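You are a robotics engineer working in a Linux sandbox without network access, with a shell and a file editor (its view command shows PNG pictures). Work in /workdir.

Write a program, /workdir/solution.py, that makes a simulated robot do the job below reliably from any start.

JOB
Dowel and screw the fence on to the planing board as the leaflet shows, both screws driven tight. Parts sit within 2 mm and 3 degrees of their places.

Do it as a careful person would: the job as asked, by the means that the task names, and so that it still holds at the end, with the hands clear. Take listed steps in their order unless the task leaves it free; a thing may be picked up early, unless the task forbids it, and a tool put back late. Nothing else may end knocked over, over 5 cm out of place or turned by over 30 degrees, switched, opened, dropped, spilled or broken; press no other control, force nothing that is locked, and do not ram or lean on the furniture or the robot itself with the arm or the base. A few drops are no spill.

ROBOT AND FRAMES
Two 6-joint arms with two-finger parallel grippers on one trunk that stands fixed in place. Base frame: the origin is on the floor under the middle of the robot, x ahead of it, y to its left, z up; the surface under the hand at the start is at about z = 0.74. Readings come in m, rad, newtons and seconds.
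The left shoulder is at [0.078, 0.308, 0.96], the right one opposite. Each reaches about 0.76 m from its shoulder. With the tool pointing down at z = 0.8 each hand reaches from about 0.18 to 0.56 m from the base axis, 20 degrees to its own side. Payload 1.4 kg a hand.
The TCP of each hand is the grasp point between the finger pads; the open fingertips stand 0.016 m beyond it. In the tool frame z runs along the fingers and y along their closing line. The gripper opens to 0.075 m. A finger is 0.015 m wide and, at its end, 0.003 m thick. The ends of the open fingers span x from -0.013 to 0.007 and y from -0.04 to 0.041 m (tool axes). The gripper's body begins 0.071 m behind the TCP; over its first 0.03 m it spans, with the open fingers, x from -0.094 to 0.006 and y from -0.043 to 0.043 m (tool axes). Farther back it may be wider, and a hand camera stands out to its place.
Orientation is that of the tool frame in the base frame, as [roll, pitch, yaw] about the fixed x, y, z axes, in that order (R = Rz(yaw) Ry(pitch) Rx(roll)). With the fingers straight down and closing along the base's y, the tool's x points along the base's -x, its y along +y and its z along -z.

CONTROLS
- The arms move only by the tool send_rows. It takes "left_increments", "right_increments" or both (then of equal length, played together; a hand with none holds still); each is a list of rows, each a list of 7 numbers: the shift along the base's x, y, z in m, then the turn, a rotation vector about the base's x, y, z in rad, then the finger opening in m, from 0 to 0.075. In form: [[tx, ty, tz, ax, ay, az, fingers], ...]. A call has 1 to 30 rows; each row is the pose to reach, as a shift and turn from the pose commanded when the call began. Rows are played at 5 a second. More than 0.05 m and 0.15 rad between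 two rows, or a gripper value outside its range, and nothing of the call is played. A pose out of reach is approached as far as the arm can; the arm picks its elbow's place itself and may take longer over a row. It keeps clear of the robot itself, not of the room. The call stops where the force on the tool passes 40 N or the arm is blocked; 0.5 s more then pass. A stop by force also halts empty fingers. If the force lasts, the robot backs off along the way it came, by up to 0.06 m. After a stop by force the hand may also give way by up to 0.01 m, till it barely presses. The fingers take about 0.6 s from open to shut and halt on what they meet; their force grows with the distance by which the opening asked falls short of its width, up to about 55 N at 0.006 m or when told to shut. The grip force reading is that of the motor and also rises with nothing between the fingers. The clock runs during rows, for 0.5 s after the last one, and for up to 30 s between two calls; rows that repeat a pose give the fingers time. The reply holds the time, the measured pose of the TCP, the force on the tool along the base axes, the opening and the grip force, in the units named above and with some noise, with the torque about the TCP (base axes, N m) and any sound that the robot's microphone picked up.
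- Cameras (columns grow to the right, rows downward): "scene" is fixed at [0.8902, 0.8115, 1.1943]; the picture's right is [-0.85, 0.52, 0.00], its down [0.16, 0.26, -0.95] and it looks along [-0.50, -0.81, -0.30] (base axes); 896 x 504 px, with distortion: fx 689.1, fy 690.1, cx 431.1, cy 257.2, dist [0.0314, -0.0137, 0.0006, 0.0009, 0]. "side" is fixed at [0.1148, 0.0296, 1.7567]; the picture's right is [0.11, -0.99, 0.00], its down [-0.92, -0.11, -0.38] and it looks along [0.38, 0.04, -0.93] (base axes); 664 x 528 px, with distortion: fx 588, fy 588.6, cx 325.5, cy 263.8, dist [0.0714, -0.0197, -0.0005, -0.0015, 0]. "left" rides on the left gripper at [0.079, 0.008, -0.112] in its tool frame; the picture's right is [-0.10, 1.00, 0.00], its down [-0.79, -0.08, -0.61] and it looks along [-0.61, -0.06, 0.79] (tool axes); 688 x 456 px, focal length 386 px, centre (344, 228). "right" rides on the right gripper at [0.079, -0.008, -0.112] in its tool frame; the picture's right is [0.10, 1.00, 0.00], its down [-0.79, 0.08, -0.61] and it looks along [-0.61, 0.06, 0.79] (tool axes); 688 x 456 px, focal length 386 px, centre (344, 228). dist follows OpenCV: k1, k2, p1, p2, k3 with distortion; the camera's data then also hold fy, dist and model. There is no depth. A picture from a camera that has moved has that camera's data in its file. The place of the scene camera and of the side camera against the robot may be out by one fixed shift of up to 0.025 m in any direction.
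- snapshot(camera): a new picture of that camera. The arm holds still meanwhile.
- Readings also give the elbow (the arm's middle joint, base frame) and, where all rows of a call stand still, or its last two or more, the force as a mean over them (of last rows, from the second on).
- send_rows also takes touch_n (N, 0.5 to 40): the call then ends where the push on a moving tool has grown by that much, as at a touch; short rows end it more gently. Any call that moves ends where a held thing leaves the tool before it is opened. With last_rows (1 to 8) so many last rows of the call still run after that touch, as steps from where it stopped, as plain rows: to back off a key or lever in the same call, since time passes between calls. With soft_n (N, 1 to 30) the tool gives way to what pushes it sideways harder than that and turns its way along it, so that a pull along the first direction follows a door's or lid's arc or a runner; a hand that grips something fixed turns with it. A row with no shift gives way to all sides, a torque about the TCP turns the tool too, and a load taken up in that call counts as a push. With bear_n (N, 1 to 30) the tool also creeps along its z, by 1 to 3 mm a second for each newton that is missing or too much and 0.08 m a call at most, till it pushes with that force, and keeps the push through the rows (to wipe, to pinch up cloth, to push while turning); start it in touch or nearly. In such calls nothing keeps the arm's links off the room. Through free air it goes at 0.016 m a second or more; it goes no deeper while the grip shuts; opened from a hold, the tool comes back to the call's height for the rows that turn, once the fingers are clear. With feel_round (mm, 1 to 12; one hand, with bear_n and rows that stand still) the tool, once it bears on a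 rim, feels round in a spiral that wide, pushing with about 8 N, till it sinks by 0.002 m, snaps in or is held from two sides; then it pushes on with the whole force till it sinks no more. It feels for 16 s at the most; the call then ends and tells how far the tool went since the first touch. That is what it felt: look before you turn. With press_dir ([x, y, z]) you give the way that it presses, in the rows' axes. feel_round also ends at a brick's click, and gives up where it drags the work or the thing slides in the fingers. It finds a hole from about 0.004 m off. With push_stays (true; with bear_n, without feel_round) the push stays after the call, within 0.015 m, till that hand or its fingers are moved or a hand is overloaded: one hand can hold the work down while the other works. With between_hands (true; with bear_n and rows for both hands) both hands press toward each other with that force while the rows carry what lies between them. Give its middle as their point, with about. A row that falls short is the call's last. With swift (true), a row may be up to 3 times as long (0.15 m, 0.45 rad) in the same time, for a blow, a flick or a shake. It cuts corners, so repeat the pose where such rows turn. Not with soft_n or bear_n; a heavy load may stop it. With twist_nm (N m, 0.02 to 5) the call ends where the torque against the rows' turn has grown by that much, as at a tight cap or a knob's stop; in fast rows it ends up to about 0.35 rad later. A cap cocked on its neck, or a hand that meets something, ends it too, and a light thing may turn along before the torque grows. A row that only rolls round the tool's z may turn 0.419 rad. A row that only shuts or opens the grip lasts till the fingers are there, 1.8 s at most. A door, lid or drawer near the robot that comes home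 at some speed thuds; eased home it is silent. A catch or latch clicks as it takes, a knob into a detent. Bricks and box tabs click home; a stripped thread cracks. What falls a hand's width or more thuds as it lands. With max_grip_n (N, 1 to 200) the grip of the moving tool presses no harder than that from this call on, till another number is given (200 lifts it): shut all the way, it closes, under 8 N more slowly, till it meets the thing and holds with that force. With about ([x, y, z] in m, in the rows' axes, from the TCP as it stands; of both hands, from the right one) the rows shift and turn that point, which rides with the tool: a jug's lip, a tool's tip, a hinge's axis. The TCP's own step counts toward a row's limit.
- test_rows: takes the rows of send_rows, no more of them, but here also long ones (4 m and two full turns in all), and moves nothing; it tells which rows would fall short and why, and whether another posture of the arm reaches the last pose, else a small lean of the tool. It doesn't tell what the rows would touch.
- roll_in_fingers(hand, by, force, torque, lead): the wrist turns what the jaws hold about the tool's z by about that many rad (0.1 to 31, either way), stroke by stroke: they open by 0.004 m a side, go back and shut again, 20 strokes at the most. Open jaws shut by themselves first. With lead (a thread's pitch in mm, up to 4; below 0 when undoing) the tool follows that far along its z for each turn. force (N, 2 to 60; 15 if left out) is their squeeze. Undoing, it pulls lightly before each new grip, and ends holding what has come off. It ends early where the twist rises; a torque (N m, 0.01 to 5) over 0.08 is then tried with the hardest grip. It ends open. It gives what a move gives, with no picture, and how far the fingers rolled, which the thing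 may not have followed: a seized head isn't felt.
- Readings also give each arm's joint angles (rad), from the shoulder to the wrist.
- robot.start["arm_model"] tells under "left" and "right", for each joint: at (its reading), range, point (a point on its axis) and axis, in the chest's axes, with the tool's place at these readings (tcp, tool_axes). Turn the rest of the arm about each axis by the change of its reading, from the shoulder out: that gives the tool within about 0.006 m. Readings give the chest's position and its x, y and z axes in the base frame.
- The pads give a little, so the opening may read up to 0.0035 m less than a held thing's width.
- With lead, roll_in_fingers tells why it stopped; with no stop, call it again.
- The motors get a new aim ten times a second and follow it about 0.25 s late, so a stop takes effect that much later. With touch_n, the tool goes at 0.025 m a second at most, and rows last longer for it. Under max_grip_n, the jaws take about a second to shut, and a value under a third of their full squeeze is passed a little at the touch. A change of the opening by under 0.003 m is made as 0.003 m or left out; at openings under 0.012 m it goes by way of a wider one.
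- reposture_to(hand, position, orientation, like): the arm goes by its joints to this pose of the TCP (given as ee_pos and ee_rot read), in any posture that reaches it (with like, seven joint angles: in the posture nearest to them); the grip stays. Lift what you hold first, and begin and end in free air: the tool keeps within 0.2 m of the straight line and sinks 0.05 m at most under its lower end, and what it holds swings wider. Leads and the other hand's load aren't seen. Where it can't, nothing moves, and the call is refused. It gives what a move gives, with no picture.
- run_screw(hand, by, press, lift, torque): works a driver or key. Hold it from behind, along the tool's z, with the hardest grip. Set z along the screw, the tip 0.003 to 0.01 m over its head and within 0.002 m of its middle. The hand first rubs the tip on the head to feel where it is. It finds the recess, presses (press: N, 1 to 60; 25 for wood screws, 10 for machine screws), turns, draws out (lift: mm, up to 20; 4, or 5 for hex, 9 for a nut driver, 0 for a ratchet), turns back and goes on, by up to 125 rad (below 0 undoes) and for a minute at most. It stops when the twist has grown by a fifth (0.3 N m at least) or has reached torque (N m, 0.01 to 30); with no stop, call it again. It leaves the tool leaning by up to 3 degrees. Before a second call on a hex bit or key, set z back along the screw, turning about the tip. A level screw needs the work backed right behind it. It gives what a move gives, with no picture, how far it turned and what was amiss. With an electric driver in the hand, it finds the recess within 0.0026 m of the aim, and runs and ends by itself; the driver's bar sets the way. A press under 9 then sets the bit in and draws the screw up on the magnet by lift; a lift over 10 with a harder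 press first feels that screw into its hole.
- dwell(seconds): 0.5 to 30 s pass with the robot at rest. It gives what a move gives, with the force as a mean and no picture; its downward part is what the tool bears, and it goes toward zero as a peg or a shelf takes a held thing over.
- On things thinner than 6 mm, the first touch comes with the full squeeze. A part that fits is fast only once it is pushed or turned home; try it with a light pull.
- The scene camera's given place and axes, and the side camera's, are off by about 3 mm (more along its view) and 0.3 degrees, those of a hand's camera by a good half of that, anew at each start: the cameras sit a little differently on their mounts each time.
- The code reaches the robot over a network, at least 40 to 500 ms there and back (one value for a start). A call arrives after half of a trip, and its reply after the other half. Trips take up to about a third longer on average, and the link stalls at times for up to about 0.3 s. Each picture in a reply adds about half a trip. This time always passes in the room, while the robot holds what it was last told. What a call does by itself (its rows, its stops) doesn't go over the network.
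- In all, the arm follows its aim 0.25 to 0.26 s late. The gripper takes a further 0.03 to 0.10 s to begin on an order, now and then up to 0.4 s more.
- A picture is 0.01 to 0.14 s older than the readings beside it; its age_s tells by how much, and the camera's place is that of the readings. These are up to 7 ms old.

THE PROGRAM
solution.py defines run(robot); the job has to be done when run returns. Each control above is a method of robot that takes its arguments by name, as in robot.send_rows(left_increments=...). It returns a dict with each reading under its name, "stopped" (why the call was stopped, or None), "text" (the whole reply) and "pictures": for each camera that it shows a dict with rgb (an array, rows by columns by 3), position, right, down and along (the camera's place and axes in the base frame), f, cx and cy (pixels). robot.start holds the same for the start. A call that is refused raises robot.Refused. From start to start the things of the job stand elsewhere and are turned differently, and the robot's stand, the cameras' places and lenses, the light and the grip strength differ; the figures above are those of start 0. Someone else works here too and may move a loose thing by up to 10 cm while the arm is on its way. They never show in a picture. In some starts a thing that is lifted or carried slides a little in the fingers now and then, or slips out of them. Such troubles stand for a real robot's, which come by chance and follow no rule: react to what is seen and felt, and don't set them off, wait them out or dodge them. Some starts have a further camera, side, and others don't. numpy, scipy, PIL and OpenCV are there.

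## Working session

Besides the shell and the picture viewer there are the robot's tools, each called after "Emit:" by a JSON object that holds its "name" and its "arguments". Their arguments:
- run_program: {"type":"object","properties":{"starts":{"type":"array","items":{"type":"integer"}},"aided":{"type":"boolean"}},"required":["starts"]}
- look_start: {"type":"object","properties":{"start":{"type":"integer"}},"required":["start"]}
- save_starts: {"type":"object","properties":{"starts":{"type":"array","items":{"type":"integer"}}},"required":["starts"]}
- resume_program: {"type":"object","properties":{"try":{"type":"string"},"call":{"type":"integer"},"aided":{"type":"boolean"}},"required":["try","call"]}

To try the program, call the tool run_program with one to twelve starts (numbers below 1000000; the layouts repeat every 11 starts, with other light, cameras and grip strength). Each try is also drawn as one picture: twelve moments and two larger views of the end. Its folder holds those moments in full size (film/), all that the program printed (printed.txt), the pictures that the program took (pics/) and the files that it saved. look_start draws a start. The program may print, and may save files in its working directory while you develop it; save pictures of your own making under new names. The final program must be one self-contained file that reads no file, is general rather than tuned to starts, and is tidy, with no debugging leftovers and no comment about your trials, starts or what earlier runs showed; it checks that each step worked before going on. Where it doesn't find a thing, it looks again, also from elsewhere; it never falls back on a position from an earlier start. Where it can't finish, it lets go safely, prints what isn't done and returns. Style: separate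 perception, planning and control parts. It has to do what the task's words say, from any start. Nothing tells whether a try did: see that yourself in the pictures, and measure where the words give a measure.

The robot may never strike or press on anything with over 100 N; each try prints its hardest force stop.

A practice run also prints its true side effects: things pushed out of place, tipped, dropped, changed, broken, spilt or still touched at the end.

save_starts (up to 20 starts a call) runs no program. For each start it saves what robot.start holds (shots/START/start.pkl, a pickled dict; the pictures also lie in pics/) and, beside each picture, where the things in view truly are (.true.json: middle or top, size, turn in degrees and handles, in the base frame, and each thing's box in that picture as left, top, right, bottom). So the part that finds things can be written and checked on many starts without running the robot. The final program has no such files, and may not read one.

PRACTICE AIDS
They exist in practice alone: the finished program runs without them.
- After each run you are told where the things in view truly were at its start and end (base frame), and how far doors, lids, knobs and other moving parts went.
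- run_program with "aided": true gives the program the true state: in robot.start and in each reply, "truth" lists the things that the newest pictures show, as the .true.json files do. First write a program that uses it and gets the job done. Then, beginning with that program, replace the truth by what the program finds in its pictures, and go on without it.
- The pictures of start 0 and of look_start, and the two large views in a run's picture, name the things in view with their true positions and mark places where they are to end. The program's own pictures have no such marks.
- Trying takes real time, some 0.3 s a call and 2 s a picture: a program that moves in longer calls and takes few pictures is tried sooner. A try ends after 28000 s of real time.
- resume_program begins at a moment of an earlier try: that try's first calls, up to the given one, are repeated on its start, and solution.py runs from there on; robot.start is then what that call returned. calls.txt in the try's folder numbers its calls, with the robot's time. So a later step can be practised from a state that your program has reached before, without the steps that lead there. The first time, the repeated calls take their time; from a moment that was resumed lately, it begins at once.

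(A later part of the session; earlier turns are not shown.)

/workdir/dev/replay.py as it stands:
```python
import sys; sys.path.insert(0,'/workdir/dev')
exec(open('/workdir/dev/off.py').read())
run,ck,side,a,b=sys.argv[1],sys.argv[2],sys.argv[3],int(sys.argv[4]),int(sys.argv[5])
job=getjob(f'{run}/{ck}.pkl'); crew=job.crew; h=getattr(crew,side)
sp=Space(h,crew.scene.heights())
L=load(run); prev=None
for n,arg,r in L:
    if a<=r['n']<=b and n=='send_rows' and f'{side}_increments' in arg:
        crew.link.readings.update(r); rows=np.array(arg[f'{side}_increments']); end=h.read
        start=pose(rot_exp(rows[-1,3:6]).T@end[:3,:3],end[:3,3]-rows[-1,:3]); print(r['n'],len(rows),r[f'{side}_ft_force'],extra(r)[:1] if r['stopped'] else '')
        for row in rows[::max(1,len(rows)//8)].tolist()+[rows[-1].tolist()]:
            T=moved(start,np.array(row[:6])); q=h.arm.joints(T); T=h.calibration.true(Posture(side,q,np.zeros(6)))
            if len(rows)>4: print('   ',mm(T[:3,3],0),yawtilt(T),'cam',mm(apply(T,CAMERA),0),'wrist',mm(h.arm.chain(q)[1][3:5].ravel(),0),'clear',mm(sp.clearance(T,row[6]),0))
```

View /workdir/v/m.png

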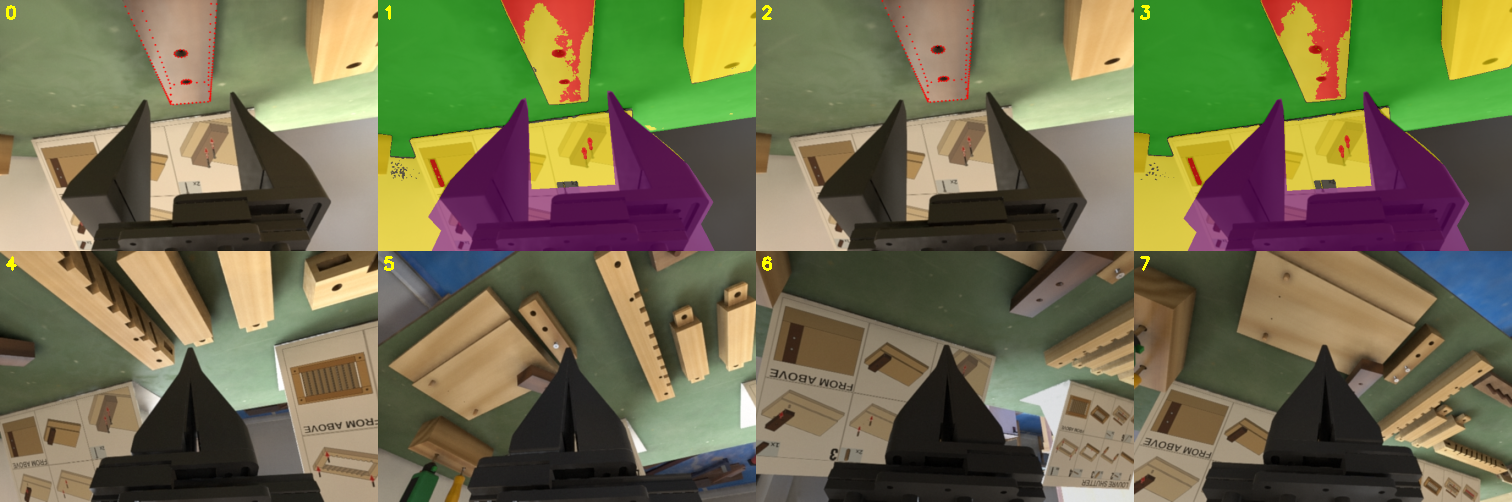

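```bash
cd /workdir; for r in 12 16; do grep -e 'in hand' -e 'held fence' runs/050_start$r/notes.txt | sed 's/  */ /g; s/in hand//' | tr '\n' ';' | cut -c1-700; echo; done; for r in runs/050*; do echo $r $(grep -e ' held [0-9]' $r/notes.txt | sed 's/  */ /g' | cut -d' ' -f3-| tr '\n' ';') $(grep -e ' dowel \[' $r/notes.txt | awk '{print $(NF-2) $NF}' | uniq| tr '\n' ' '); done; grep -n -B1 -A3 'left the tool' runs/033*/notes.txt | cut -c1-200 | head; python3 dev/replay.py runs/050_start18 dowel2 left 485 486
```

```text
276 held fence 67 71 [-1.5 0.4 -0.9] [ 0.26 -0.29 0.09];348  [-0.5 1.8 0.1] [ -0.1 -0.7 149.1];358  [ 0.2 -1.3 0.4] [ 0.5 0.3 149.5];476  [ 0.3 -0.1 -1.3] [ 1.6 0.1 149.1];485  [-0.7 0.1 1.3] [ 0.6 -0. 149.1];487  [ 1.1 -0.4 -0.5] [ 0.8 0.4 149.8];521  [-0.8 1.2 0.5] [ 0.2 -0.8 149.3];618  [ 0.3 -1.6 -1.2] [ 1.7 0.7 149. ];620  [-0.7 1.6 1.5] [ 0.1 -0.7 149.1];

514 held fence 67 71 [-1. 0.4 -2. ] [ 0.12 -0.35 0.01];607  [-1.1 2. 0.5] [ 0.3 -0.8 150.4];616  [ 0.5 -1.1 -0.9] [ 1.1 -0.3 150.4];759  [ 1.6 0.4 -0.8] [ 0.7 -0.9 151.4];762  [-0.7 -0.8 -1.2] [ 1. -0.5 150.2];792  [ 1.2 -0.1 -0.4] [ 1.8 -0.4 151.1];796  [-1.4 -0.2 0.9] [ 1. -0.1 150.2];809  [-0.9 -0.9 1.2] [ 0. 0.6 150. ];811  [ 0.7 1.2 -0.2] [ 0.7 -0.5 150.4];899  [ 0.9 -0.2 -1.7] [ 2.1 -0.2 150.4];904  [-1. 0.4 0.9] [ 0.5 -0.6 150. ];

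runs/050_start11 7.4 [-0.7 0.4] 0.132; left0.6 left0.2 left0.6 right3.3 left0.6 left0.2
runs/050_start12 7.3 [-1.5 0.5] 0.142;7.3 [-1.1 0.2] 0.162; left0.2 right2.7
runs/050_start14 7.2 [0.1 1.2] 0.158; left1.87
runs/050_start15 7.1 [ 1. -1.] 0.145;7.1 [ 0.5 -1.5] 0.147; right0.2 left2.47
runs/050_start16 7.5 [0.8 2. ] 0.173;7.4 [-0.1 0.6] 0.167; right0.6 left2.27
runs/050_start17 7.2 [ 0.3 -0.9] 0.157; left0.2 left0.6
runs/050_start18 7.4 [-2.1 1. ] 0.11;7.7 [ 0.9 -1. ] 0.104; left0.2 right2.27
runs/050_start19 7.7 [0.5 0.7] 0.11;7.1 [0.2 0.4] 0.145; left0.2 left1.91
runs/050_start20 7.5 [ 0.5 -1.7] 0.131;7.5 [ 0.4 -1.7] 0.134;7.4 [ 0.4 -1.7] 0.136; left1.03 right2.1
runs/050_start21 7.4 [-0.4 -0.7] 0.134; right0.2
runs/050_start24 7.5 [0.7 2. ] 0.125;7.6 [-1.5 0.6] 0.135; right0.2 left1.7
27-    raise Trouble(f"the {self.side} arm's move was cut short ({reply['stopped'] or 'out of reach'})")
28:<run_path>.Trouble: the left arm's move was cut short (stopped in row 5 (left hand): the held thing left the tool; the commanded pose is now the measured one)
29-
485 5 [1.5, -1.2, -1.4] 
    [607.  91. 750.] [ 7. 29.] cam [485.  76. 809.] wrist [531.  91. 988. 564.  77. 923.] clear -29.0
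    [607.  91. 761.] [ 7. 29.] cam [485.  76. 821.] wrist [531.  91. 999. 563.  77. 934.] clear -18.0
    [607.  91. 774.] [ 7. 29.] cam [485.  76. 834.] wrist [ 531.   91. 1013.  563.   77.  948.] clear -5.0
    [607.  91. 783.] [ 7. 29.] cam [485.  76. 842.] wrist [ 531.   91. 1021.  563.   77.  956.] clear 4.0
    [607.  91. 785.] [ 7. 29.] cam [485.  76. 844.] wrist [ 531.   91. 1023.  563.   77.  958.] clear 6.0
    [607.  91. 785.] [ 7. 29.] cam [485.  76. 844.] wrist [ 531.   91. 1023.  563.   77.  958.] clear 6.0
486 10 [-0.7, 0.6, 0.7] ['stops so far: 4']
    [621. 109. 821.] [ 7. 27.] cam [501.  93. 884.] wrist [ 549.  106. 1062.  580.   93.  996.] clear 42.0
    [613.  99. 837.] [ 7. 27.] cam [493.  83. 900.] wrist [ 541.   96. 1078.  572.   83. 1012.] clear 58.0
    [599.  72. 844.] [ 7. 27.] cam [478.  57. 907.] wrist [ 528.   71. 1084.  557.   57. 1018.] clear 64.0
    [578.  48. 849.] [ 6. 28.] cam [457.  34. 912.] wrist [ 509.   49. 1089.  536.   33. 1022.] clear 71.0
    [556.  26. 854.] [ 6. 28.] cam [435.  13. 916.] wrist [ 488.   28. 1094.  514.   11. 1027.] clear 73.0
    [533.   5. 859.] [ 5. 28.] cam [411.  -7. 921.] wrist [ 465.    8. 1099.  490.  -10. 1032.] clear 78.0
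    [508. -15. 864.] [ 5. 28.] cam [386. -25. 925.] wrist [ 441.  -10. 1104.  464.  -28. 1036.] clear 83.0
    [485. -30. 864.] [ 4. 28.] cam [363. -39. 925.] wrist [ 419.  -24. 1104.  440.  -43. 1036.] clear 82.0
    [485. -30. 843.] [ 4. 28.] cam [362. -39. 904.] wrist [ 419.  -24. 1083.  440.  -43. 1015.] clear 61.0
    [485. -30. 838.] [ 4. 28.] cam [362. -39. 899.] wrist [ 419.  -24. 1078.  440.  -43. 1010.] clear 57.0
    [485. -30. 838.] [ 4. 28.] cam [362. -39. 899.] wrist [ 419.  -24. 1078.  440.  -43. 1010.] clear 57.0
```

```bash
cd /workdir; wc -l src/*.py dev/*.py; ls runs | tail -15
```

```text
   149 src/00_head.py
   219 src/10_arm.py
   355 src/20_view.py
   329 src/22_things.py
   165 src/24_scene.py
   309 src/30_plan.py
   215 src/40_hand.py
   202 src/45_crew.py
   579 src/50_job.py
    24 dev/armfit.py
     6 dev/build.py
    23 dev/e1.py
     8 dev/e10.py
     6 dev/e11.py
    12 dev/e12.py
    32 dev/e13.py
    41 dev/e14.py
    56 dev/e15.py
    12 dev/e16.py
     9 dev/e17.py
     8 dev/e18.py
    25 dev/e19.py
    20 dev/e2.py
    19 dev/e20.py
    15 dev/e3.py
    15 dev/e4.py
    18 dev/e5.py
    10 dev/e6.py
    23 dev/e7.py
     8 dev/e8.py
    14 dev/e9.py
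     6 dev/ed.py
    13 dev/fr.py
     2 dev/full.py
    88 dev/harness.py
    13 dev/hm.py
    55 dev/kin.py
    17 dev/log.py
    15 dev/mont.py
    62 dev/off.py
    13 dev/replay.py
  2518 dev/sol.py
    22 dev/sv.py
    21 dev/t1.py
    14 dev/t2.py
    12 dev/t3.py
    10 dev/t4.py
    29 dev/t5.py
    98 dev/vis0.py
    37 dev/xp.py
  5971 total
046_start0
047_start0
048_start0
049_start0
050_start11
050_start12
050_start14
050_start15
050_start16
050_start17
050_start18
050_start19
050_start20
050_start21
050_start24
```

```bash
cd /workdir; cat src/00_head.py src/10_arm.py
```

```text
"""Dowel and screw the fence on to the planing board.

The file has five parts: geometry, the arm's model, perception, planning and
control. The steps of the job follow at the end.
"""
import collections
import functools
import itertools

import cv2
import numpy as np
from scipy import ndimage
from scipy.optimize import least_squares
from scipy.spatial.transform import Rotation

DEG = np.pi / 180
UP = np.array([0.0, 0.0, 1.0])
TABLE = 0.74
HOVER = 0.035


class Trouble(Exception):
    """A step did not work out."""


class DeadEnd(Trouble):
    """A step did not work out, and trying again won't help."""


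# =============================================================================
# Geometry
# =============================================================================

def rot_x(a):
    c, s = np.cos(a), np.sin(a)
    return np.array([[1, 0, 0], [0, c, -s], [0, s, c]])


def rot_y(a):
    c, s = np.cos(a), np.sin(a)
    return np.array([[c, 0, s], [0, 1, 0], [-s, 0, c]])


def rot_z(a):
    c, s = np.cos(a), np.sin(a)
    return np.array([[c, -s, 0], [s, c, 0], [0, 0, 1]])


def rot_exp(vector):
    return cv2.Rodrigues(np.array(vector, float))[0]


def rot_log(matrix):
    return Rotation.from_matrix(matrix).as_rotvec()


def pose(rotation=np.eye(3), place=(0, 0, 0)):
    out = np.eye(4)
    out[:3, :3] = rotation
    out[:3, 3] = place
    return out


def flat_pose(x, y, yaw, z=TABLE):
    return pose(rot_z(yaw), (x, y, z))


def inverse(frame):
    return pose(frame[:3, :3].T, -frame[:3, :3].T @ frame[:3, 3])


def apply(frame, points):
    return np.asarray(points, float) @ frame[:3, :3].T + frame[:3, 3]


def twist_exp(twist):
    return pose(rot_exp(twist[3:]), twist[:3])


def twist_log(frame):
    return np.r_[frame[:3, 3], rot_log(frame[:3, :3])]


def shifted(frame, shift):
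    return pose(frame[:3, :3], frame[:3, 3] + shift)


def raised(frame, height):
    return shifted(frame, UP * height)


def difference(a, b):
    """The shift and the turn, in the base's axes, that take pose b to pose a."""
    return np.r_[a[:3, 3] - b[:3, 3], rot_log(a[:3, :3] @ b[:3, :3].T)]


def moved(frame, change):
    return pose(rot_exp(change[3:]) @ frame[:3, :3], frame[:3, 3] + change[:3])


def blend(a, b, share):
    turn = rot_exp(share * rot_log(b[:3, :3] @ a[:3, :3].T))
    return pose(turn @ a[:3, :3], a[:3, 3] + share * (b[:3, 3] - a[:3, 3]))


def gap(a, b):
    """Distance and angle between two poses."""
    return norm(a[:3, 3] - b[:3, 3]), norm(rot_log(a[:3, :3] @ b[:3, :3].T))


def yaw_of(frame):
    return np.arctan2(frame[1, 0], frame[0, 0])


def wrap(angle, period=2 * np.pi):
    return (angle + period / 2) % period - period / 2


def norm(vector):
    return float(np.linalg.norm(vector))


def unit(vectors):
    vectors = np.asarray(vectors, float)
    return vectors / (np.linalg.norm(vectors, axis=-1, keepdims=True) + 1e-12)


def turn_between(a, b):
    """The least rotation that takes direction a to direction b."""
    axis = np.cross(a, b)
    return rot_exp(unit(axis) * np.arctan2(norm(axis), np.dot(a, b)))


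def adjoint(frame):
    """Takes a twist about the frame's origin and axes into the parent frame."""
    rotation = frame[:3, :3]
    lever = np.cross(frame[:3, 3], rotation.T).T
    return np.block([[rotation, lever], [np.zeros((3, 3)), rotation]])


def spread(shift, turn):
    """Covariance of a twist, from standard deviations in m and rad."""
    return np.diag(np.r_[np.ones(3) * shift, np.ones(3) * turn] ** 2)


def aim(yaw, tilt=0.0, side=0.0):
    """Tool orientation: fingers down, swung forward along yaw by tilt and to its left by side."""
    return rot_z(yaw) @ rot_x(side) @ rot_y(-tilt) @ np.diag([-1.0, 1.0, -1.0])


# =============================================================================
# The arm's model: kinematics, and what separates the true pose from the reading
# =============================================================================

# The hand in the tool frame. A finger is given slice by slice: z, thickness, far x. Its near side is flat.
FINGER = np.array([[0.0175, 0.0014, 0.003], [0.0160, 0.0028, -0.002], [-0.009, 0.006, -0.026],
                   [-0.034, 0.017, -0.052], [-0.052, 0.024, -0.072], [-0.070, 0.025, -0.094]])
FINGER_NEAR = 0.0065
FINGERTIP = np.array([FINGER_NEAR, 0.0, 0.016])
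FINGER_END = np.array([0.004, 0.0, 0.0175])
PALM = -0.060
CAMERA = np.array([0.079, 0.0, -0.112])


class Kinematics:
    """Closed-form kinematics. Joints: base, shoulder, elbow, wrist pitch, wrist yaw, roll."""

    TOOL = np.array([[0.0, 0, 1], [0, 1, 0], [-1, 0, 0]])
    MASSES = (1.5, 1.0, 0.5, 1.0)

    def __init__(self, model, chest):
        used = [0, 1, 3, 4, 5, 6]
        rest = np.array([0, 0, np.pi / 2, 0, np.pi / 2, 0])
        at, limits, points, axes = (np.array(model[k], float)[used] for k in ("at", "range", "point", "axis"))
        chain, joints = pose(place=chest), []
        for turn, point, axis in zip(rest - at, points, unit(axes)):
            joints.append(apply(chain, point))
            rotation = rot_exp(axis * turn)
            chain = chain @ pose(rotation, point - rotation @ point)
        tcp = apply(chain, model["tcp"])
        self.base = np.r_[joints[0][:2], joints[1][2]]
        self.shoulder = joints[1][0] - joints[0][0]
        self.upper = joints[2][2] - joints[1][2]
        self.fore = (joints[3] - joints[2])[[0, 2]]
        self.straight = np.arctan2(self.fore[1], self.fore[0]) + 0.03
        self.wrist = joints[4][0] - joints[3][0]
        self.hand = np.array([joints[3][2] - tcp[2], 0, tcp[0] - joints[4][0]])
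        sense = np.sign(axes[0][2])
        limits[4] = np.pi / 2 - limits[4]
        limits = np.sort(limits * np.array([sense, 1, 1, 1, sense, sense])[:, None])
        self.low, self.high = limits.T

    def chain(self, q):
        """The tool's pose, and a point and an axis for each joint."""
        turn = rot_z(q[0])
        slope = q[1] + q[2] - np.pi / 2
        pitched = turn @ rot_y(slope + q[3])
        shoulder = self.base + turn[:, 0] * self.shoulder
        elbow = shoulder + turn @ rot_y(q[1])[:, 2] * self.upper
        wrist = elbow + turn @ rot_y(slope) @ [self.fore[0], 0, self.fore[1]]
        centre = wrist + pitched[:, 0] * self.wrist
        rotation = pitched @ rot_z(q[4]) @ rot_x(q[5]) @ self.TOOL
        points = np.array([self.base, shoulder, elbow, wrist, centre, centre])
        axes = np.array([UP, turn[:, 1], turn[:, 1], turn[:, 1], pitched[:, 2], rotation[:, 2]])
        return pose(rotation, centre + rotation @ self.hand), points, axes

    def forward(self, q):
        return self.chain(q)[0]

    def solve(self, tool):
        """Joint angles for a pose, and the length that the arm could still stretch."""
        centre = tool[:3, 3] - tool[:3, :3] @ self.hand - self.base
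        azimuth = np.arctan2(centre[1], centre[0])
        m = rot_z(-azimuth) @ tool[:3, :3] @ self.TOOL.T
        pitch = np.arctan2(-m[2, 0], m[0, 0])
        x = np.hypot(centre[0], centre[1]) - self.shoulder - self.wrist * np.cos(pitch)
        z = centre[2] + self.wrist * np.sin(pitch)
        a, b, span = self.upper, np.hypot(*self.fore), np.hypot(x, z)
        bend = np.arccos(min(1, max(-1, (span ** 2 - a * a - b * b) / (2 * a * b))))
        shoulder = np.pi / 2 - np.arctan2(z, x) - np.arctan2(b * np.sin(bend), a + b * np.cos(bend))
        elbow = bend + np.arctan2(self.fore[1], self.fore[0])
        q = np.array([azimuth, shoulder, elbow, pitch - shoulder - elbow + np.pi / 2,
                      np.arcsin(min(1, max(-1, m[1, 0]))), np.arctan2(-m[1, 2], m[1, 1])])
        return q, a + b - span

    def joints(self, tool):
        return self.solve(tool)[0]

    def margin(self, q):
        """How far the joints are from their stops."""
        return min(np.min(q - self.low), np.min(self.high - q))

    def weight_torques(self, q):
        """What the arm's own weight does to each joint."""
        _, points, axes = self.chain(q)
        centres = [(points[1] + points[2]) / 2, (points[2] + points[3]) / 2, points[4], points[4] + 0.055 * axes[5]]
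        carried = np.array(self.MASSES) * (np.array([1, 2, 3, 5]) >= np.arange(6)[:, None])
        lever = carried @ np.array(centres) - carried.sum(1)[:, None] * points
        return 9.81 * (axes[:, 1] * lever[:, 0] - axes[:, 0] * lever[:, 1])

    def load_torques(self, q, loads):
        """What loads do to each joint. A load is a force in the base's axes and its point in the tool frame."""
        tool, points, axes = self.chain(q)
        return sum((np.sum(np.cross(apply(tool, point) - points, force) * axes, 1) for force, point in loads), np.zeros(6))


class Posture:
    """An arm's state: the joints' readings, where each stands in its play, and the loads on the tool."""

    def __init__(self, side, joints, slack, loads=()):
        self.side, self.joints, self.slack, self.loads = side, joints, slack, loads


class Calibration:
    """Estimates what separates each tool's true pose from its reading, from sightings of the bed and the fingertips.

    An arm's terms are its base's shift and turn, its wrist's offsets and sag, and its camera's shift and turn.
    """

    BASE, WRIST, SAG, MOUNT = slice(0, 6), slice(6, 9), slice(9, 11), slice(11, 17)
    MEAN = np.r_[np.zeros(9), 0.5 * DEG, 0.33 * DEG, np.zeros(6)]
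    SPREAD = np.r_[[0.0045] * 3, [0.5 * DEG] * 3, [1.5 * DEG] * 3, [0.15 * DEG] * 2, [0.0015] * 3, [0.15 * DEG] * 3]
    ARM_SAG = np.array([0.025, 0.13]) * DEG
    PLAY = 0.15 * DEG
    NOISE = spread(0.0006, 0.08 * DEG)

    def __init__(self, kinematics):
        self.kinematics = kinematics
        self.terms = {side: self.MEAN.copy() for side in kinematics}
        self.marks = []
        self.sightings = []
        self.fingertips = {}
        self.bench_colours = {}
        self.misfit = 0.0

    def _torques(self, posture):
        arm = self.kinematics[posture.side]
        return arm.weight_torques(posture.joints) + arm.load_torques(posture.joints, posture.loads)

    def _bend(self, slack, torques, terms):
        """True angles less readings. A joint under torque lies at that end of its play."""
        leaning = np.clip(torques / 0.12, -1, 1)
        play = leaning * self.PLAY + (1 - np.abs(leaning)) * slack
        return play + np.r_[0, self.ARM_SAG, terms[self.SAG], 0] * torques + np.r_[0, 0, 0, terms[self.WRIST]]

    def _base(self, side, terms):
        point = self.kinematics[side].base
        return pose(place=point) @ twist_exp(terms[self.BASE]) @ pose(place=-point)

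    def _true(self, posture, torques, terms):
        bent = posture.joints + self._bend(posture.slack, torques, terms)
        return self._base(posture.side, terms) @ self.kinematics[posture.side].forward(bent)

    def true(self, posture):
        """Where the tool truly is."""
        return self._true(posture, self._torques(posture), self.terms[posture.side])

    def base(self, side):
        return self._base(side, self.terms[side])

    def nominal(self, side, true):
        """A true pose as seen from the arm's own base."""
        return inverse(self.base(side)) @ true

    def joints(self, side, true, slack=np.zeros(6), loads=()):
        """The readings at which the tool truly has this pose."""
        terms = self.terms[side]
        bent = self.kinematics[side].joints(self.nominal(side, true))
        return bent - self._bend(slack, self._torques(Posture(side, bent, slack, loads)), terms)

    def room(self, side, true):
        """How far inside the workspace a true pose lies, in m; 0.1 rad to a joint's stop counts as 0.01."""
        arm = self.kinematics[side]
        q, stretch = arm.solve(self.nominal(side, true))
        q[3:] -= self.terms[side][self.WRIST]
        return min(stretch, 0.1 * arm.margin(q))

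    def mount(self, side, given):
        return given @ twist_exp(self.terms[side][self.MOUNT])

    def count(self, side):
        return sum(sighting[0].side == side for sighting in self.sightings)

    def add_fingertips(self, view, pixel):
        self.fingertips[view.side] = (view.given_mount, (pixel - view.centre) / view.focal)
        self._take(self._solve(self.sightings, self.marks))

    def add_bed(self, view, fit):
        """Takes in a fit of the bed and gives the bed's pose. Where the fit can't be reconciled, the bed was moved."""
        covariance = np.linalg.inv(fit.information + np.linalg.inv(spread(0.1, 0.5))) + self.NOISE
        sighting = (view.posture, self._torques(view.posture), view.given_mount, inverse(view.mount) @ fit.in_tool,
                    np.linalg.inv(np.linalg.cholesky(covariance)))
        elsewhere = self.marks + [np.r_[fit.world[:2, 3], yaw_of(fit.world)]]
        options = []
        for marks, penalty in ((self.marks, 0), (elsewhere, 35)):
            if marks and not (options and options[0][0] < self.misfit + 35):
                sightings = self.sightings + [(*sighting, len(marks) - 1)]
                found = self._solve(sightings, marks)
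                options.append((2 * found.cost + penalty, sightings, found))
        _, self.sightings, found = min(options, key=lambda option: option[0])
        self._take(found)
        return flat_pose(*self.marks[-1])

    def _unpack(self, x):
        count = 2 * len(self.MEAN)
        return dict(zip(self.kinematics, x[:count].reshape(2, -1))), x[count:].reshape(-1, 3)

    def _take(self, found):
        self.terms, marks = self._unpack(found.x)
        self.marks, self.misfit = list(marks), 2 * found.cost

    def _solve(self, sightings, guesses):
        def residuals(x):
            terms, marks = self._unpack(x)
            out = [(values - self.MEAN) / self.SPREAD for values in terms.values()]
            out.append((marks.ravel() - np.ravel(guesses)) / 0.5)
            for side, (given, ray) in self.fingertips.items():
                tip = apply(inverse(given @ twist_exp(terms[side][self.MOUNT])), FINGERTIP)
                out.append((tip[:2] / tip[2] - ray) / (0.002, 0.004))
            for posture, torques, given, seen, weight, mark in sightings:
                own = terms[posture.side]
                bed = given @ twist_exp(own[self.MOUNT]) @ seen
                error = weight @ twist_log(bed @ inverse(flat_pose(*marks[mark])) @ self._true(posture, torques, own))
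                out.append(error / (1 + error @ error / 50) ** 0.25)
            return np.concatenate(out)

        start = np.r_[np.ravel(list(self.terms.values())), np.ravel(guesses)]
        return least_squares(residuals, start, x_scale=0.01, method="lm", ftol=1e-3, xtol=1e-5)
```

```bash
cd /workdir; cat src/20_view.py
```

```text
# =============================================================================
# Perception: pictures, and fitting the edges of known shapes to them
# =============================================================================

def sample(image, pixels):
    """Bilinear lookup at an array of (column, row) pairs."""
    pixels = np.asarray(pixels, np.float32)
    flat = pixels.reshape(-1, 2)
    padded = np.zeros((-(-len(flat) // 1024) * 1024 or 1024, 2), np.float32)
    padded[:len(flat)] = flat
    found = cv2.remap(image, padded.reshape(-1, 1024, 2), None, cv2.INTER_LINEAR, borderMode=cv2.BORDER_REPLICATE)
    return found.reshape((-1,) + image.shape[2:])[:len(flat)].reshape(pixels.shape[:-1] + image.shape[2:])


def grow(mask, pixels):
    disc = cv2.getStructuringElement(cv2.MORPH_ELLIPSE, (2 * pixels + 1, 2 * pixels + 1))
    return cv2.dilate(mask.astype(np.uint8), disc) > 0


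class View:
    """A hand camera's picture, with its colours told apart and the camera's calibrated pose."""

    def __init__(self, picture, read, posture, opening, calibration):
        self.side, self.posture, self.opening, self.calibration = posture.side, posture, opening, calibration
        self.rgb = picture["rgb"].astype(np.float32)
        self.linear = (self.rgb / 255) ** 2.2
        self.focal = picture["f"]
        self.centre = np.array([picture["cx"], picture["cy"]]) - 0.5
        self.size = np.array(self.rgb.shape[1::-1])
        u, _, v = np.linalg.svd(np.c_[picture["right"], picture["down"], picture["along"]])
        self.given_mount = inverse(read) @ pose(u @ v, picture["position"])
        self.update()
        self.gripper = self._gripper_mask()
        self.hidden = grow(self.gripper, 5)
        self._classify()

    def update(self):
        """Takes over the latest calibration."""
        self.tool = self.calibration.true(self.posture)
        self.mount = self.calibration.mount(self.side, self.given_mount)
        self.camera = self.tool @ self.mount

    def pixels(self, in_camera):
        return self.focal * in_camera[..., :2] / np.maximum(in_camera[..., 2:], 1e-3) + self.centre

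    def project(self, points):
        return self.pixels(apply(inverse(self.camera), points))

    def project_held(self, in_tool):
        return self.pixels(apply(inverse(self.mount), in_tool))

    def rays(self, pixels):
        flat = (np.asarray(pixels, float) - self.centre) / self.focal
        return unit(np.concatenate([flat, np.ones_like(flat[..., :1])], -1)) @ self.camera[:3, :3].T

    def on_level(self, pixels, height):
        """The points at that height which the pixels show."""
        rays = self.rays(pixels)
        return self.camera[:3, 3] + rays * ((height - self.camera[2, 3]) / np.minimum(rays[..., 2:], -1e-3))

    def shows(self, pixels, border=3):
        inside = np.all((pixels >= border) & (pixels <= self.size - 1 - border), -1)
        return inside & (sample(self.hidden.astype(np.float32), pixels) < 0.5)

    def outline(self, pixels):
        """Mask of the convex hull of some pixels."""
        mask = np.zeros(self.rgb.shape[:2], np.uint8)
        corners = np.round(np.clip(np.reshape(pixels, (-1, 2)), -4000, 4000)).astype(np.int32)
        cv2.fillConvexPoly(mask, cv2.convexHull(corners), 1)
        return mask > 0

    def _gripper_mask(self):
        mask = self.outline(self.project_held(list(itertools.product((-0.094, FINGER_NEAR), (-0.046, 0.046), (-0.09, PALM)))))
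        for sign in (-1, 1):
            for slab in zip(FINGER, FINGER[1:]):
                corners = [(x, sign * (self.opening / 2 + y), z)
                           for z, thick, far in slab for x in (far, FINGER_NEAR) for y in (0, thick)]
                mask |= self.outline(self.project_held(corners))
        return mask

    def _classify(self):
        """Colours as log ratios against the bench's green, which takes out the camera's cast."""
        smooth = cv2.GaussianBlur(self.rgb, (0, 0), 0.9) + 4
        red, blue = np.log(smooth[..., 0] / smooth[..., 1]), np.log(smooth[..., 2] / smooth[..., 1])
        palm = self.project_held(np.mgrid[0.006:0.007:1, -0.03:0.03:30j, -0.08:-0.072:6j].reshape(3, -1).T)
        guess = (np.array([np.median(sample(red, palm)) - 0.17, np.median(sample(blue, palm)) - 0.23]),
                 3 * np.median(sample(smooth[..., 1].copy(), palm)))
        green, level = self.calibration.bench_colours.get(self.side, guess)
        for _ in range(5):
            near = (np.hypot(red - green[0], blue - green[1]) < 0.08) & ~self.hidden
            if near.sum() > 1500:
                green = np.array([red[near].mean(), blue[near].mean()])
                level = np.median(smooth[..., 1][near])
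        if near.sum() > 40000 and self.tool[2, 2] < -0.95:
            self.calibration.bench_colours.setdefault(self.side, (green, level))
        self.red, self.blue = red - green[0], blue - green[1]
        self.light = np.log(smooth[..., 1] / level)
        burnt = (smooth > 252) & (smooth[..., 2:] < 235)  # Birch is the brightest thing, and its red is clipped first.
        self.red[burnt[..., 0]], self.blue[burnt[..., 1]] = 0.24, 0.05
        seen = ~self.gripper
        self.bench = seen & (np.abs(self.red) < 0.11) & (self.blue < 0.16) & (self.blue > -0.3)
        self.floor = seen & (self.blue > 0.4) & (self.red < 0.1)
        self.bare = self.bench | self.floor
        self.timber = seen & (self.red > 0.16) & (self.blue < 0.2)
        self.walnut = self.timber & (self.red + 0.85 * self.blue > 0.365) & (self.red > 0.25) & (self.light < 0.35)
        self.wood = self.timber & ~self.walnut
        self.steel = seen & (self.blue > 0.09) & (self.red > 0.05) & (self.red - self.blue < 0.16) & (self.light > -0.55)
        self.green = seen & (self.red < -0.3) & (self.blue < 0.1)


class Shape:
    """Points along the sharp edges of a solid. Each has the normal of the face it bounds and a way out of that face."""

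    def __init__(self):
        self.points, self.normals, self.outward = (np.zeros((0, 3)) for _ in range(3))
        self.rim = np.zeros(0, bool)
        self.sharp = True

    def _add(self, points, normal, outward, rim):
        self.points = np.r_[self.points, points]
        self.normals = np.r_[self.normals, np.broadcast_to(normal, points.shape)]
        self.outward = np.r_[self.outward, np.broadcast_to(outward, points.shape)]
        self.rim = np.r_[self.rim, np.full(len(points), rim)]

    def edge(self, a, b, normal, outward, pitch=0.005):
        count = max(3, int(norm(np.subtract(b, a)) / pitch))
        share = (np.arange(count)[:, None] + 0.5) / count
        self._add(np.add(a, share * np.subtract(b, a)), normal, outward, False)

    def face(self, low, high, normal, pitch=0.005, skip=()):
        """The four edges of an axis-parallel face."""
        axes = [k for k in range(3) if normal[k] == 0]
        for across, along in (axes, axes[::-1]):
            for sign, level in ((-1, low[across]), (1, high[across])):
                a, b, outward = np.array(low, float), np.array(high, float), np.eye(3)[across] * sign
                a[across] = b[across] = level
                if not any(np.allclose(outward, way) for way in skip):
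                    self.edge(a, b, normal, outward, pitch)

    def creases(self, eye):
        """Which points lie between two faces that the eye sees."""
        return self.sharp & (np.sum(unit(eye - self.points) * self.outward, 1) > 0.2)

    def hole(self, centre, radius, count=12):
        angles = np.arange(count) * 2 * np.pi / count
        ring = np.c_[np.cos(angles), np.sin(angles), np.zeros(count)]
        self._add(np.add(centre, radius * ring), UP, -ring, True)

    @classmethod
    def box(cls, size, holes=(), pitch=0.004):
        """A box that stands on the origin, with holes (x, radius) along the middle of its top."""
        shape = cls()
        x, y, z = size * (0.5, 0.5, 1)
        shape.face((-x, -y, z), (x, y, z), UP, pitch)
        for sign in (-1, 1):
            shape.face((sign * x, -y, 0), (sign * x, y, z), (sign, 0, 0), 2 * pitch, skip=[UP])
            shape.face((-x, sign * y, 0), (x, sign * y, z), (0, sign, 0), 2 * pitch, skip=[UP])
        for along, radius in holes:
            shape.hole((along, 0, z), radius)
        return shape

    @classmethod
    def rod(cls, eye, radius, length):
        """The outline of a round rod along x, as an eye at that place sees it."""
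        shape, axis = cls(), np.array([1.0, 0, 0])
        shape.sharp = False
        toward = unit(eye * (0, 1, 1))
        side = np.cross(axis, toward)
        angles = np.linspace(-1, 1, 5)[:, None]
        for sign in (-1, 1):
            half = axis * (length / 2 - 0.001)
            shape.edge(sign * radius * side - half, sign * radius * side + half, toward, sign * side, 0.002)
            ring = np.cos(angles) * toward + np.sin(angles) * side
            end = sign * axis * (length / 2 - 0.0004)
            if sign * unit(eye - end)[0] > 0.1:
                shape._add(end - radius * ring, sign * axis, -ring, False)
            else:
                shape._add(end + radius * ring, ring, sign * axis, False)
        return shape


class Fit:
    """A shape's pose in the tool frame, and how well the picture bears it out."""

    def __init__(self, view, in_tool, information, expected, matched, scatter):
        self.in_tool, self.information, self.world = in_tool, information, view.tool @ in_tool
        self.expected, self.matched, self.scatter = expected, matched, scatter
        self.share = matched / max(expected, 1)
        self.score = matched * self.share


def find_edges(view, pixels, across, reach, inside, outside):
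    """Looks along each normal for the step from an inside to an outside mask; gives its offset and whether it was found."""
    steps = np.arange(-reach - 3, reach + 3.01, 0.5)
    line = pixels[:, None] + steps[None, :, None] * across[:, None]
    along = across[:, None, ::-1] * [1, -1]
    colour = sum(sample(view.linear, line + k * along) for k in (-1, 0, 1)) / 3
    change = colour[:, 2:] - colour[:, :-2]
    root = np.sqrt(colour + 1e-3)
    strength = np.linalg.norm(root[:, 2:] - root[:, :-2], axis=-1)
    peak = np.zeros_like(strength, bool)
    peak[:, 5:-5] = (strength[:, 5:-5] >= strength[:, 4:-6]) & (strength[:, 5:-5] >= strength[:, 6:-4])
    middle = line[:, 1:-1]
    peak &= sample(inside, middle - 2.2 * across[:, None]) > 0.5
    peak &= sample(outside, middle + 2.2 * across[:, None]) > 0.5
    score = peak * np.minimum(strength, 0.15) * np.exp(-0.5 * (steps[1:-1] / reach) ** 2)
    best, rows = np.clip(np.argmax(score, 1), 4, score.shape[1] - 5), np.arange(len(pixels))
    window = change[rows[:, None], best[:, None] + np.arange(-4, 5)]
    weights = np.einsum("nkc,nc->nk", window, unit(window[:, 4]))
    weights = np.maximum(weights - 0.35 * weights[:, 4:5], 0)
    weights[:, 5:] *= np.cumprod(weights[:, 5:] > 0, 1)
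    weights[:, 3::-1] *= np.cumprod(weights[:, 3::-1] > 0, 1)
    offset = steps[1:-1][best] + 0.5 * (weights @ np.arange(-4, 5)) / (weights.sum(1) + 1e-12)
    return offset, (score[rows, best] > 0) & (strength[rows, best] > 0.018)


def fit_shape(view, shape, in_tool, covariance, inside, outside=None, reaches=(8, 5, 3, 2, 2), covered=None):
    """Refines a shape's pose in the tool frame from its edges, with a Gaussian prior on a twist about the TCP."""
    prior, start = np.linalg.inv(covariance), in_tool
    to_camera = inverse(view.mount)
    inside = inside.astype(np.float32)
    outside = np.ones_like(inside) if outside is None else outside.astype(np.float32)
    anything = np.ones_like(inside)
    for reach in reaches:
        frame = to_camera @ in_tool
        points = apply(frame, shape.points)
        normals, outward = shape.normals @ frame[:3, :3].T, shape.outward @ frame[:3, :3].T
        pixels = view.pixels(points)
        tangent = unit(view.pixels(points + 1e-4 * np.cross(normals, outward)) - pixels)
        across = tangent[:, ::-1] * [1, -1]
        across *= np.sign(np.sum((view.pixels(points + 1e-4 * outward) - pixels) * across, 1))[:, None]
        use = (np.sum(unit(points) * normals, 1) < -0.08) & (points[:, 2] > 0.03) & view.shows(pixels)
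        use &= ~shape.rim | (reach <= 3)
        if covered is not None:
            use &= sample(covered.astype(np.float32), pixels) < 0.5
        if use.sum() < 6:
            return Fit(view, start, np.zeros((6, 6)), int(use.sum()), 0, 9.0)
        crease = shape.creases(apply(inverse(frame), np.zeros(3)))
        pixels, across, kind = pixels[use], across[use], np.where(shape.rim, 2, crease)[use]
        offset, found = np.zeros(len(kind)), np.zeros(len(kind), bool)
        for index in np.unique(kind):
            some = kind == index
            beyond = (outside, inside, anything)[index]
            offset[some], found[some] = find_edges(view, pixels[some], across[some], reach, inside, beyond)
        edges = pixels + offset[:, None] * across
        found &= view.shows(edges)
        for _ in range(3):
            held = apply(in_tool, shape.points[use])
            seen = apply(to_camera, held)
            miss = np.sum((view.pixels(seen) - edges) * across, 1)
            pull = np.c_[across, -np.sum(across * seen[:, :2], 1) / seen[:, 2]] * (view.focal / seen[:, 2:]) @ to_camera[:3, :3]
            jacobian = np.c_[pull, np.cross(held, pull)]
            weight = found / (1 + (miss / (0.25 * reach)) ** 2) / 0.5 ** 2
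            information = jacobian.T @ (jacobian * weight[:, None])
            gradient = jacobian.T @ (weight * miss) + prior @ twist_log(in_tool @ inverse(start))
            in_tool = twist_exp(-np.linalg.solve(information + prior, gradient)) @ in_tool
    good = found & (np.abs(miss) < 0.9)
    fit = Fit(view, in_tool, information, int(use.sum()), int(good.sum()), np.median(np.abs(miss[found])) if found.any() else 9.0)
    fit.edges, fit.good = edges, good
    return fit


def align_roughly(view, shape, in_tool, covariance, evidence, margin):
    """Cross-entropy search for the pose at which the outline has evidence inside it and none outside."""
    random = np.random.default_rng(0)
    to_camera, mean, prior = inverse(view.mount), np.zeros(6), np.linalg.inv(covariance)
    eye = apply(inverse(in_tool), view.mount[:3, 3])
    keep = np.flatnonzero(~shape.rim & ~shape.creases(eye) & (np.sum((eye - shape.points) * shape.normals, 1) > 0))[::2]
    scale = view.focal / norm(eye)
    for band in np.geomspace(margin, 0.003, 7):
        blurred = cv2.GaussianBlur(evidence.astype(np.float32), (0, 0), 0.4 * band * scale)
        blurred[[0, -1]] = blurred[:, [0, -1]] = 0
        twists = random.multivariate_normal(mean, covariance, 500)
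        turns = Rotation.from_rotvec(twists[:, 3:]).as_matrix()
        score = -0.5 * np.einsum("ni,ij,nj->n", twists, prior, twists)
        for sign in (1, -1):
            points = apply(in_tool, shape.points[keep] - sign * band * shape.outward[keep])
            placed = points @ turns.transpose(0, 2, 1) + twists[:, None, :3]
            score += sign * sample(blurred, view.pixels(apply(to_camera, placed))).sum(1)
        best = twists[np.argsort(-score)[:35]]
        mean, covariance = best.mean(0), 1.4 * np.cov(best.T) + 1e-12 * np.eye(6)
    return twist_exp(mean) @ in_tool


def lying(view, frame, shift, turn, doubt=1.0):
    """Covariance, in the tool frame, of a thing that lies flat: it may have slid and turned, and the arm has its doubt."""
    lever = adjoint(inverse(view.tool) @ frame)
    slide = spread((shift, shift, 0), (0, 0, turn))
    return lever @ slide @ lever.T + spread(0.0015 * doubt, 0.3 * DEG * doubt)


def locate(view, shape, frame, covariance, inside, evidence, covered=None):
    """The best fit of a shape near a pose in the base frame."""
    in_tool = inverse(view.tool) @ frame
    fit = fit_shape(view, shape, in_tool, covariance, inside, covered=covered)
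    for margin in (0.008, 0.02):
        if fit.share < 0.93:
            rough = align_roughly(view, shape, in_tool, covariance, evidence, margin)
            other = fit_shape(view, shape, rough, covariance, inside, covered=covered)
            fit = max(fit, other, key=lambda f: f.score)
    return fit


class Plan:
    """A grid over the bench, seen from above: rows run along x, columns along y."""

    CELL = 0.0025
    CORNER = np.array([0.15, -0.6])
    SHAPE = (320, 460)

    @classmethod
    def places(cls, cells):
        return cls.CORNER + cls.CELL * np.asarray(cells)

    @classmethod
    def cells(cls, points):
        return (np.asarray(points)[..., :2] - cls.CORNER) / cls.CELL

    @classmethod
    def warp(cls, view, image, height):
        """What an image of the view shows on the level at that height; zero where it shows nothing."""
        level = np.array([[0, cls.CELL, cls.CORNER[0]], [cls.CELL, 0, cls.CORNER[1]], [0, 0, height], [0, 0, 1]])
        lens = np.array([[view.focal, 0, view.centre[0]], [0, view.focal, view.centre[1]], [0, 0, 1]])
        matrix = lens @ inverse(view.camera)[:3] @ level
        rows, columns = np.ogrid[:cls.SHAPE[0], :cls.SHAPE[1]]
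        ahead = matrix[2, 0] * columns + matrix[2, 1] * rows + matrix[2, 2] > 0.02
        return ahead * cv2.warpPerspective(image.astype(np.float32), matrix, cls.SHAPE[::-1],
                                           flags=cv2.INTER_LINEAR | cv2.WARP_INVERSE_MAP)

    @classmethod
    def footprint(cls, frame, size):
        corners = apply(frame, np.array([(-1, -1, 0), (1, -1, 0), (1, 1, 0), (-1, 1, 0)]) * size / 2)
        mask = np.zeros(cls.SHAPE, np.uint8)
        cv2.fillConvexPoly(mask, np.round(16 * cls.cells(corners)[:, ::-1]).astype(np.int32), 1, shift=4)
        return mask > 0


def search_box(views, votes, size, count, height=TABLE):
    """The likeliest places for a box that lies at that height. Votes gives a view's pixels for (1) and against (-1)."""
    levels = [Plan.warp(view, votes(view), height + size[2]) for view in views]
    against = np.min(levels, 0)
    evidence = np.where(against < -0.5, against, np.max(levels, 0))[::2, ::2].astype(np.float32)
    cell, ring = 2 * Plan.CELL, 0.015
    half = int((np.hypot(*size[:2]) / 2 + 2 * ring) / cell)
    grid = np.stack(np.mgrid[-half:half + 1, -half:half + 1], -1) * cell
    yaws, scores = np.arange(-90, 90, 4) * DEG, []
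    for yaw in yaws:
        outside = np.max(np.abs(grid @ rot_z(yaw)[:2, :2]) - size[:2] / 2, -1)
        inner, outer = outside < 0, (outside > 0) & (outside < ring)
        scores.append(cv2.filter2D(evidence, -1, inner / inner.sum() - 0.5 * outer / outer.sum(), borderType=cv2.BORDER_CONSTANT))
    best, turn = np.max(scores, 0), np.argmax(scores, 0)
    peaks = np.argwhere((best == ndimage.maximum_filter(best, 7)) & (best > 0.4))
    peaks = sorted(map(tuple, peaks), key=lambda peak: -best[peak])[:count]
    return [flat_pose(*Plan.places(2 * np.array(peak)), yaws[turn[peak]], height) for peak in peaks]
```

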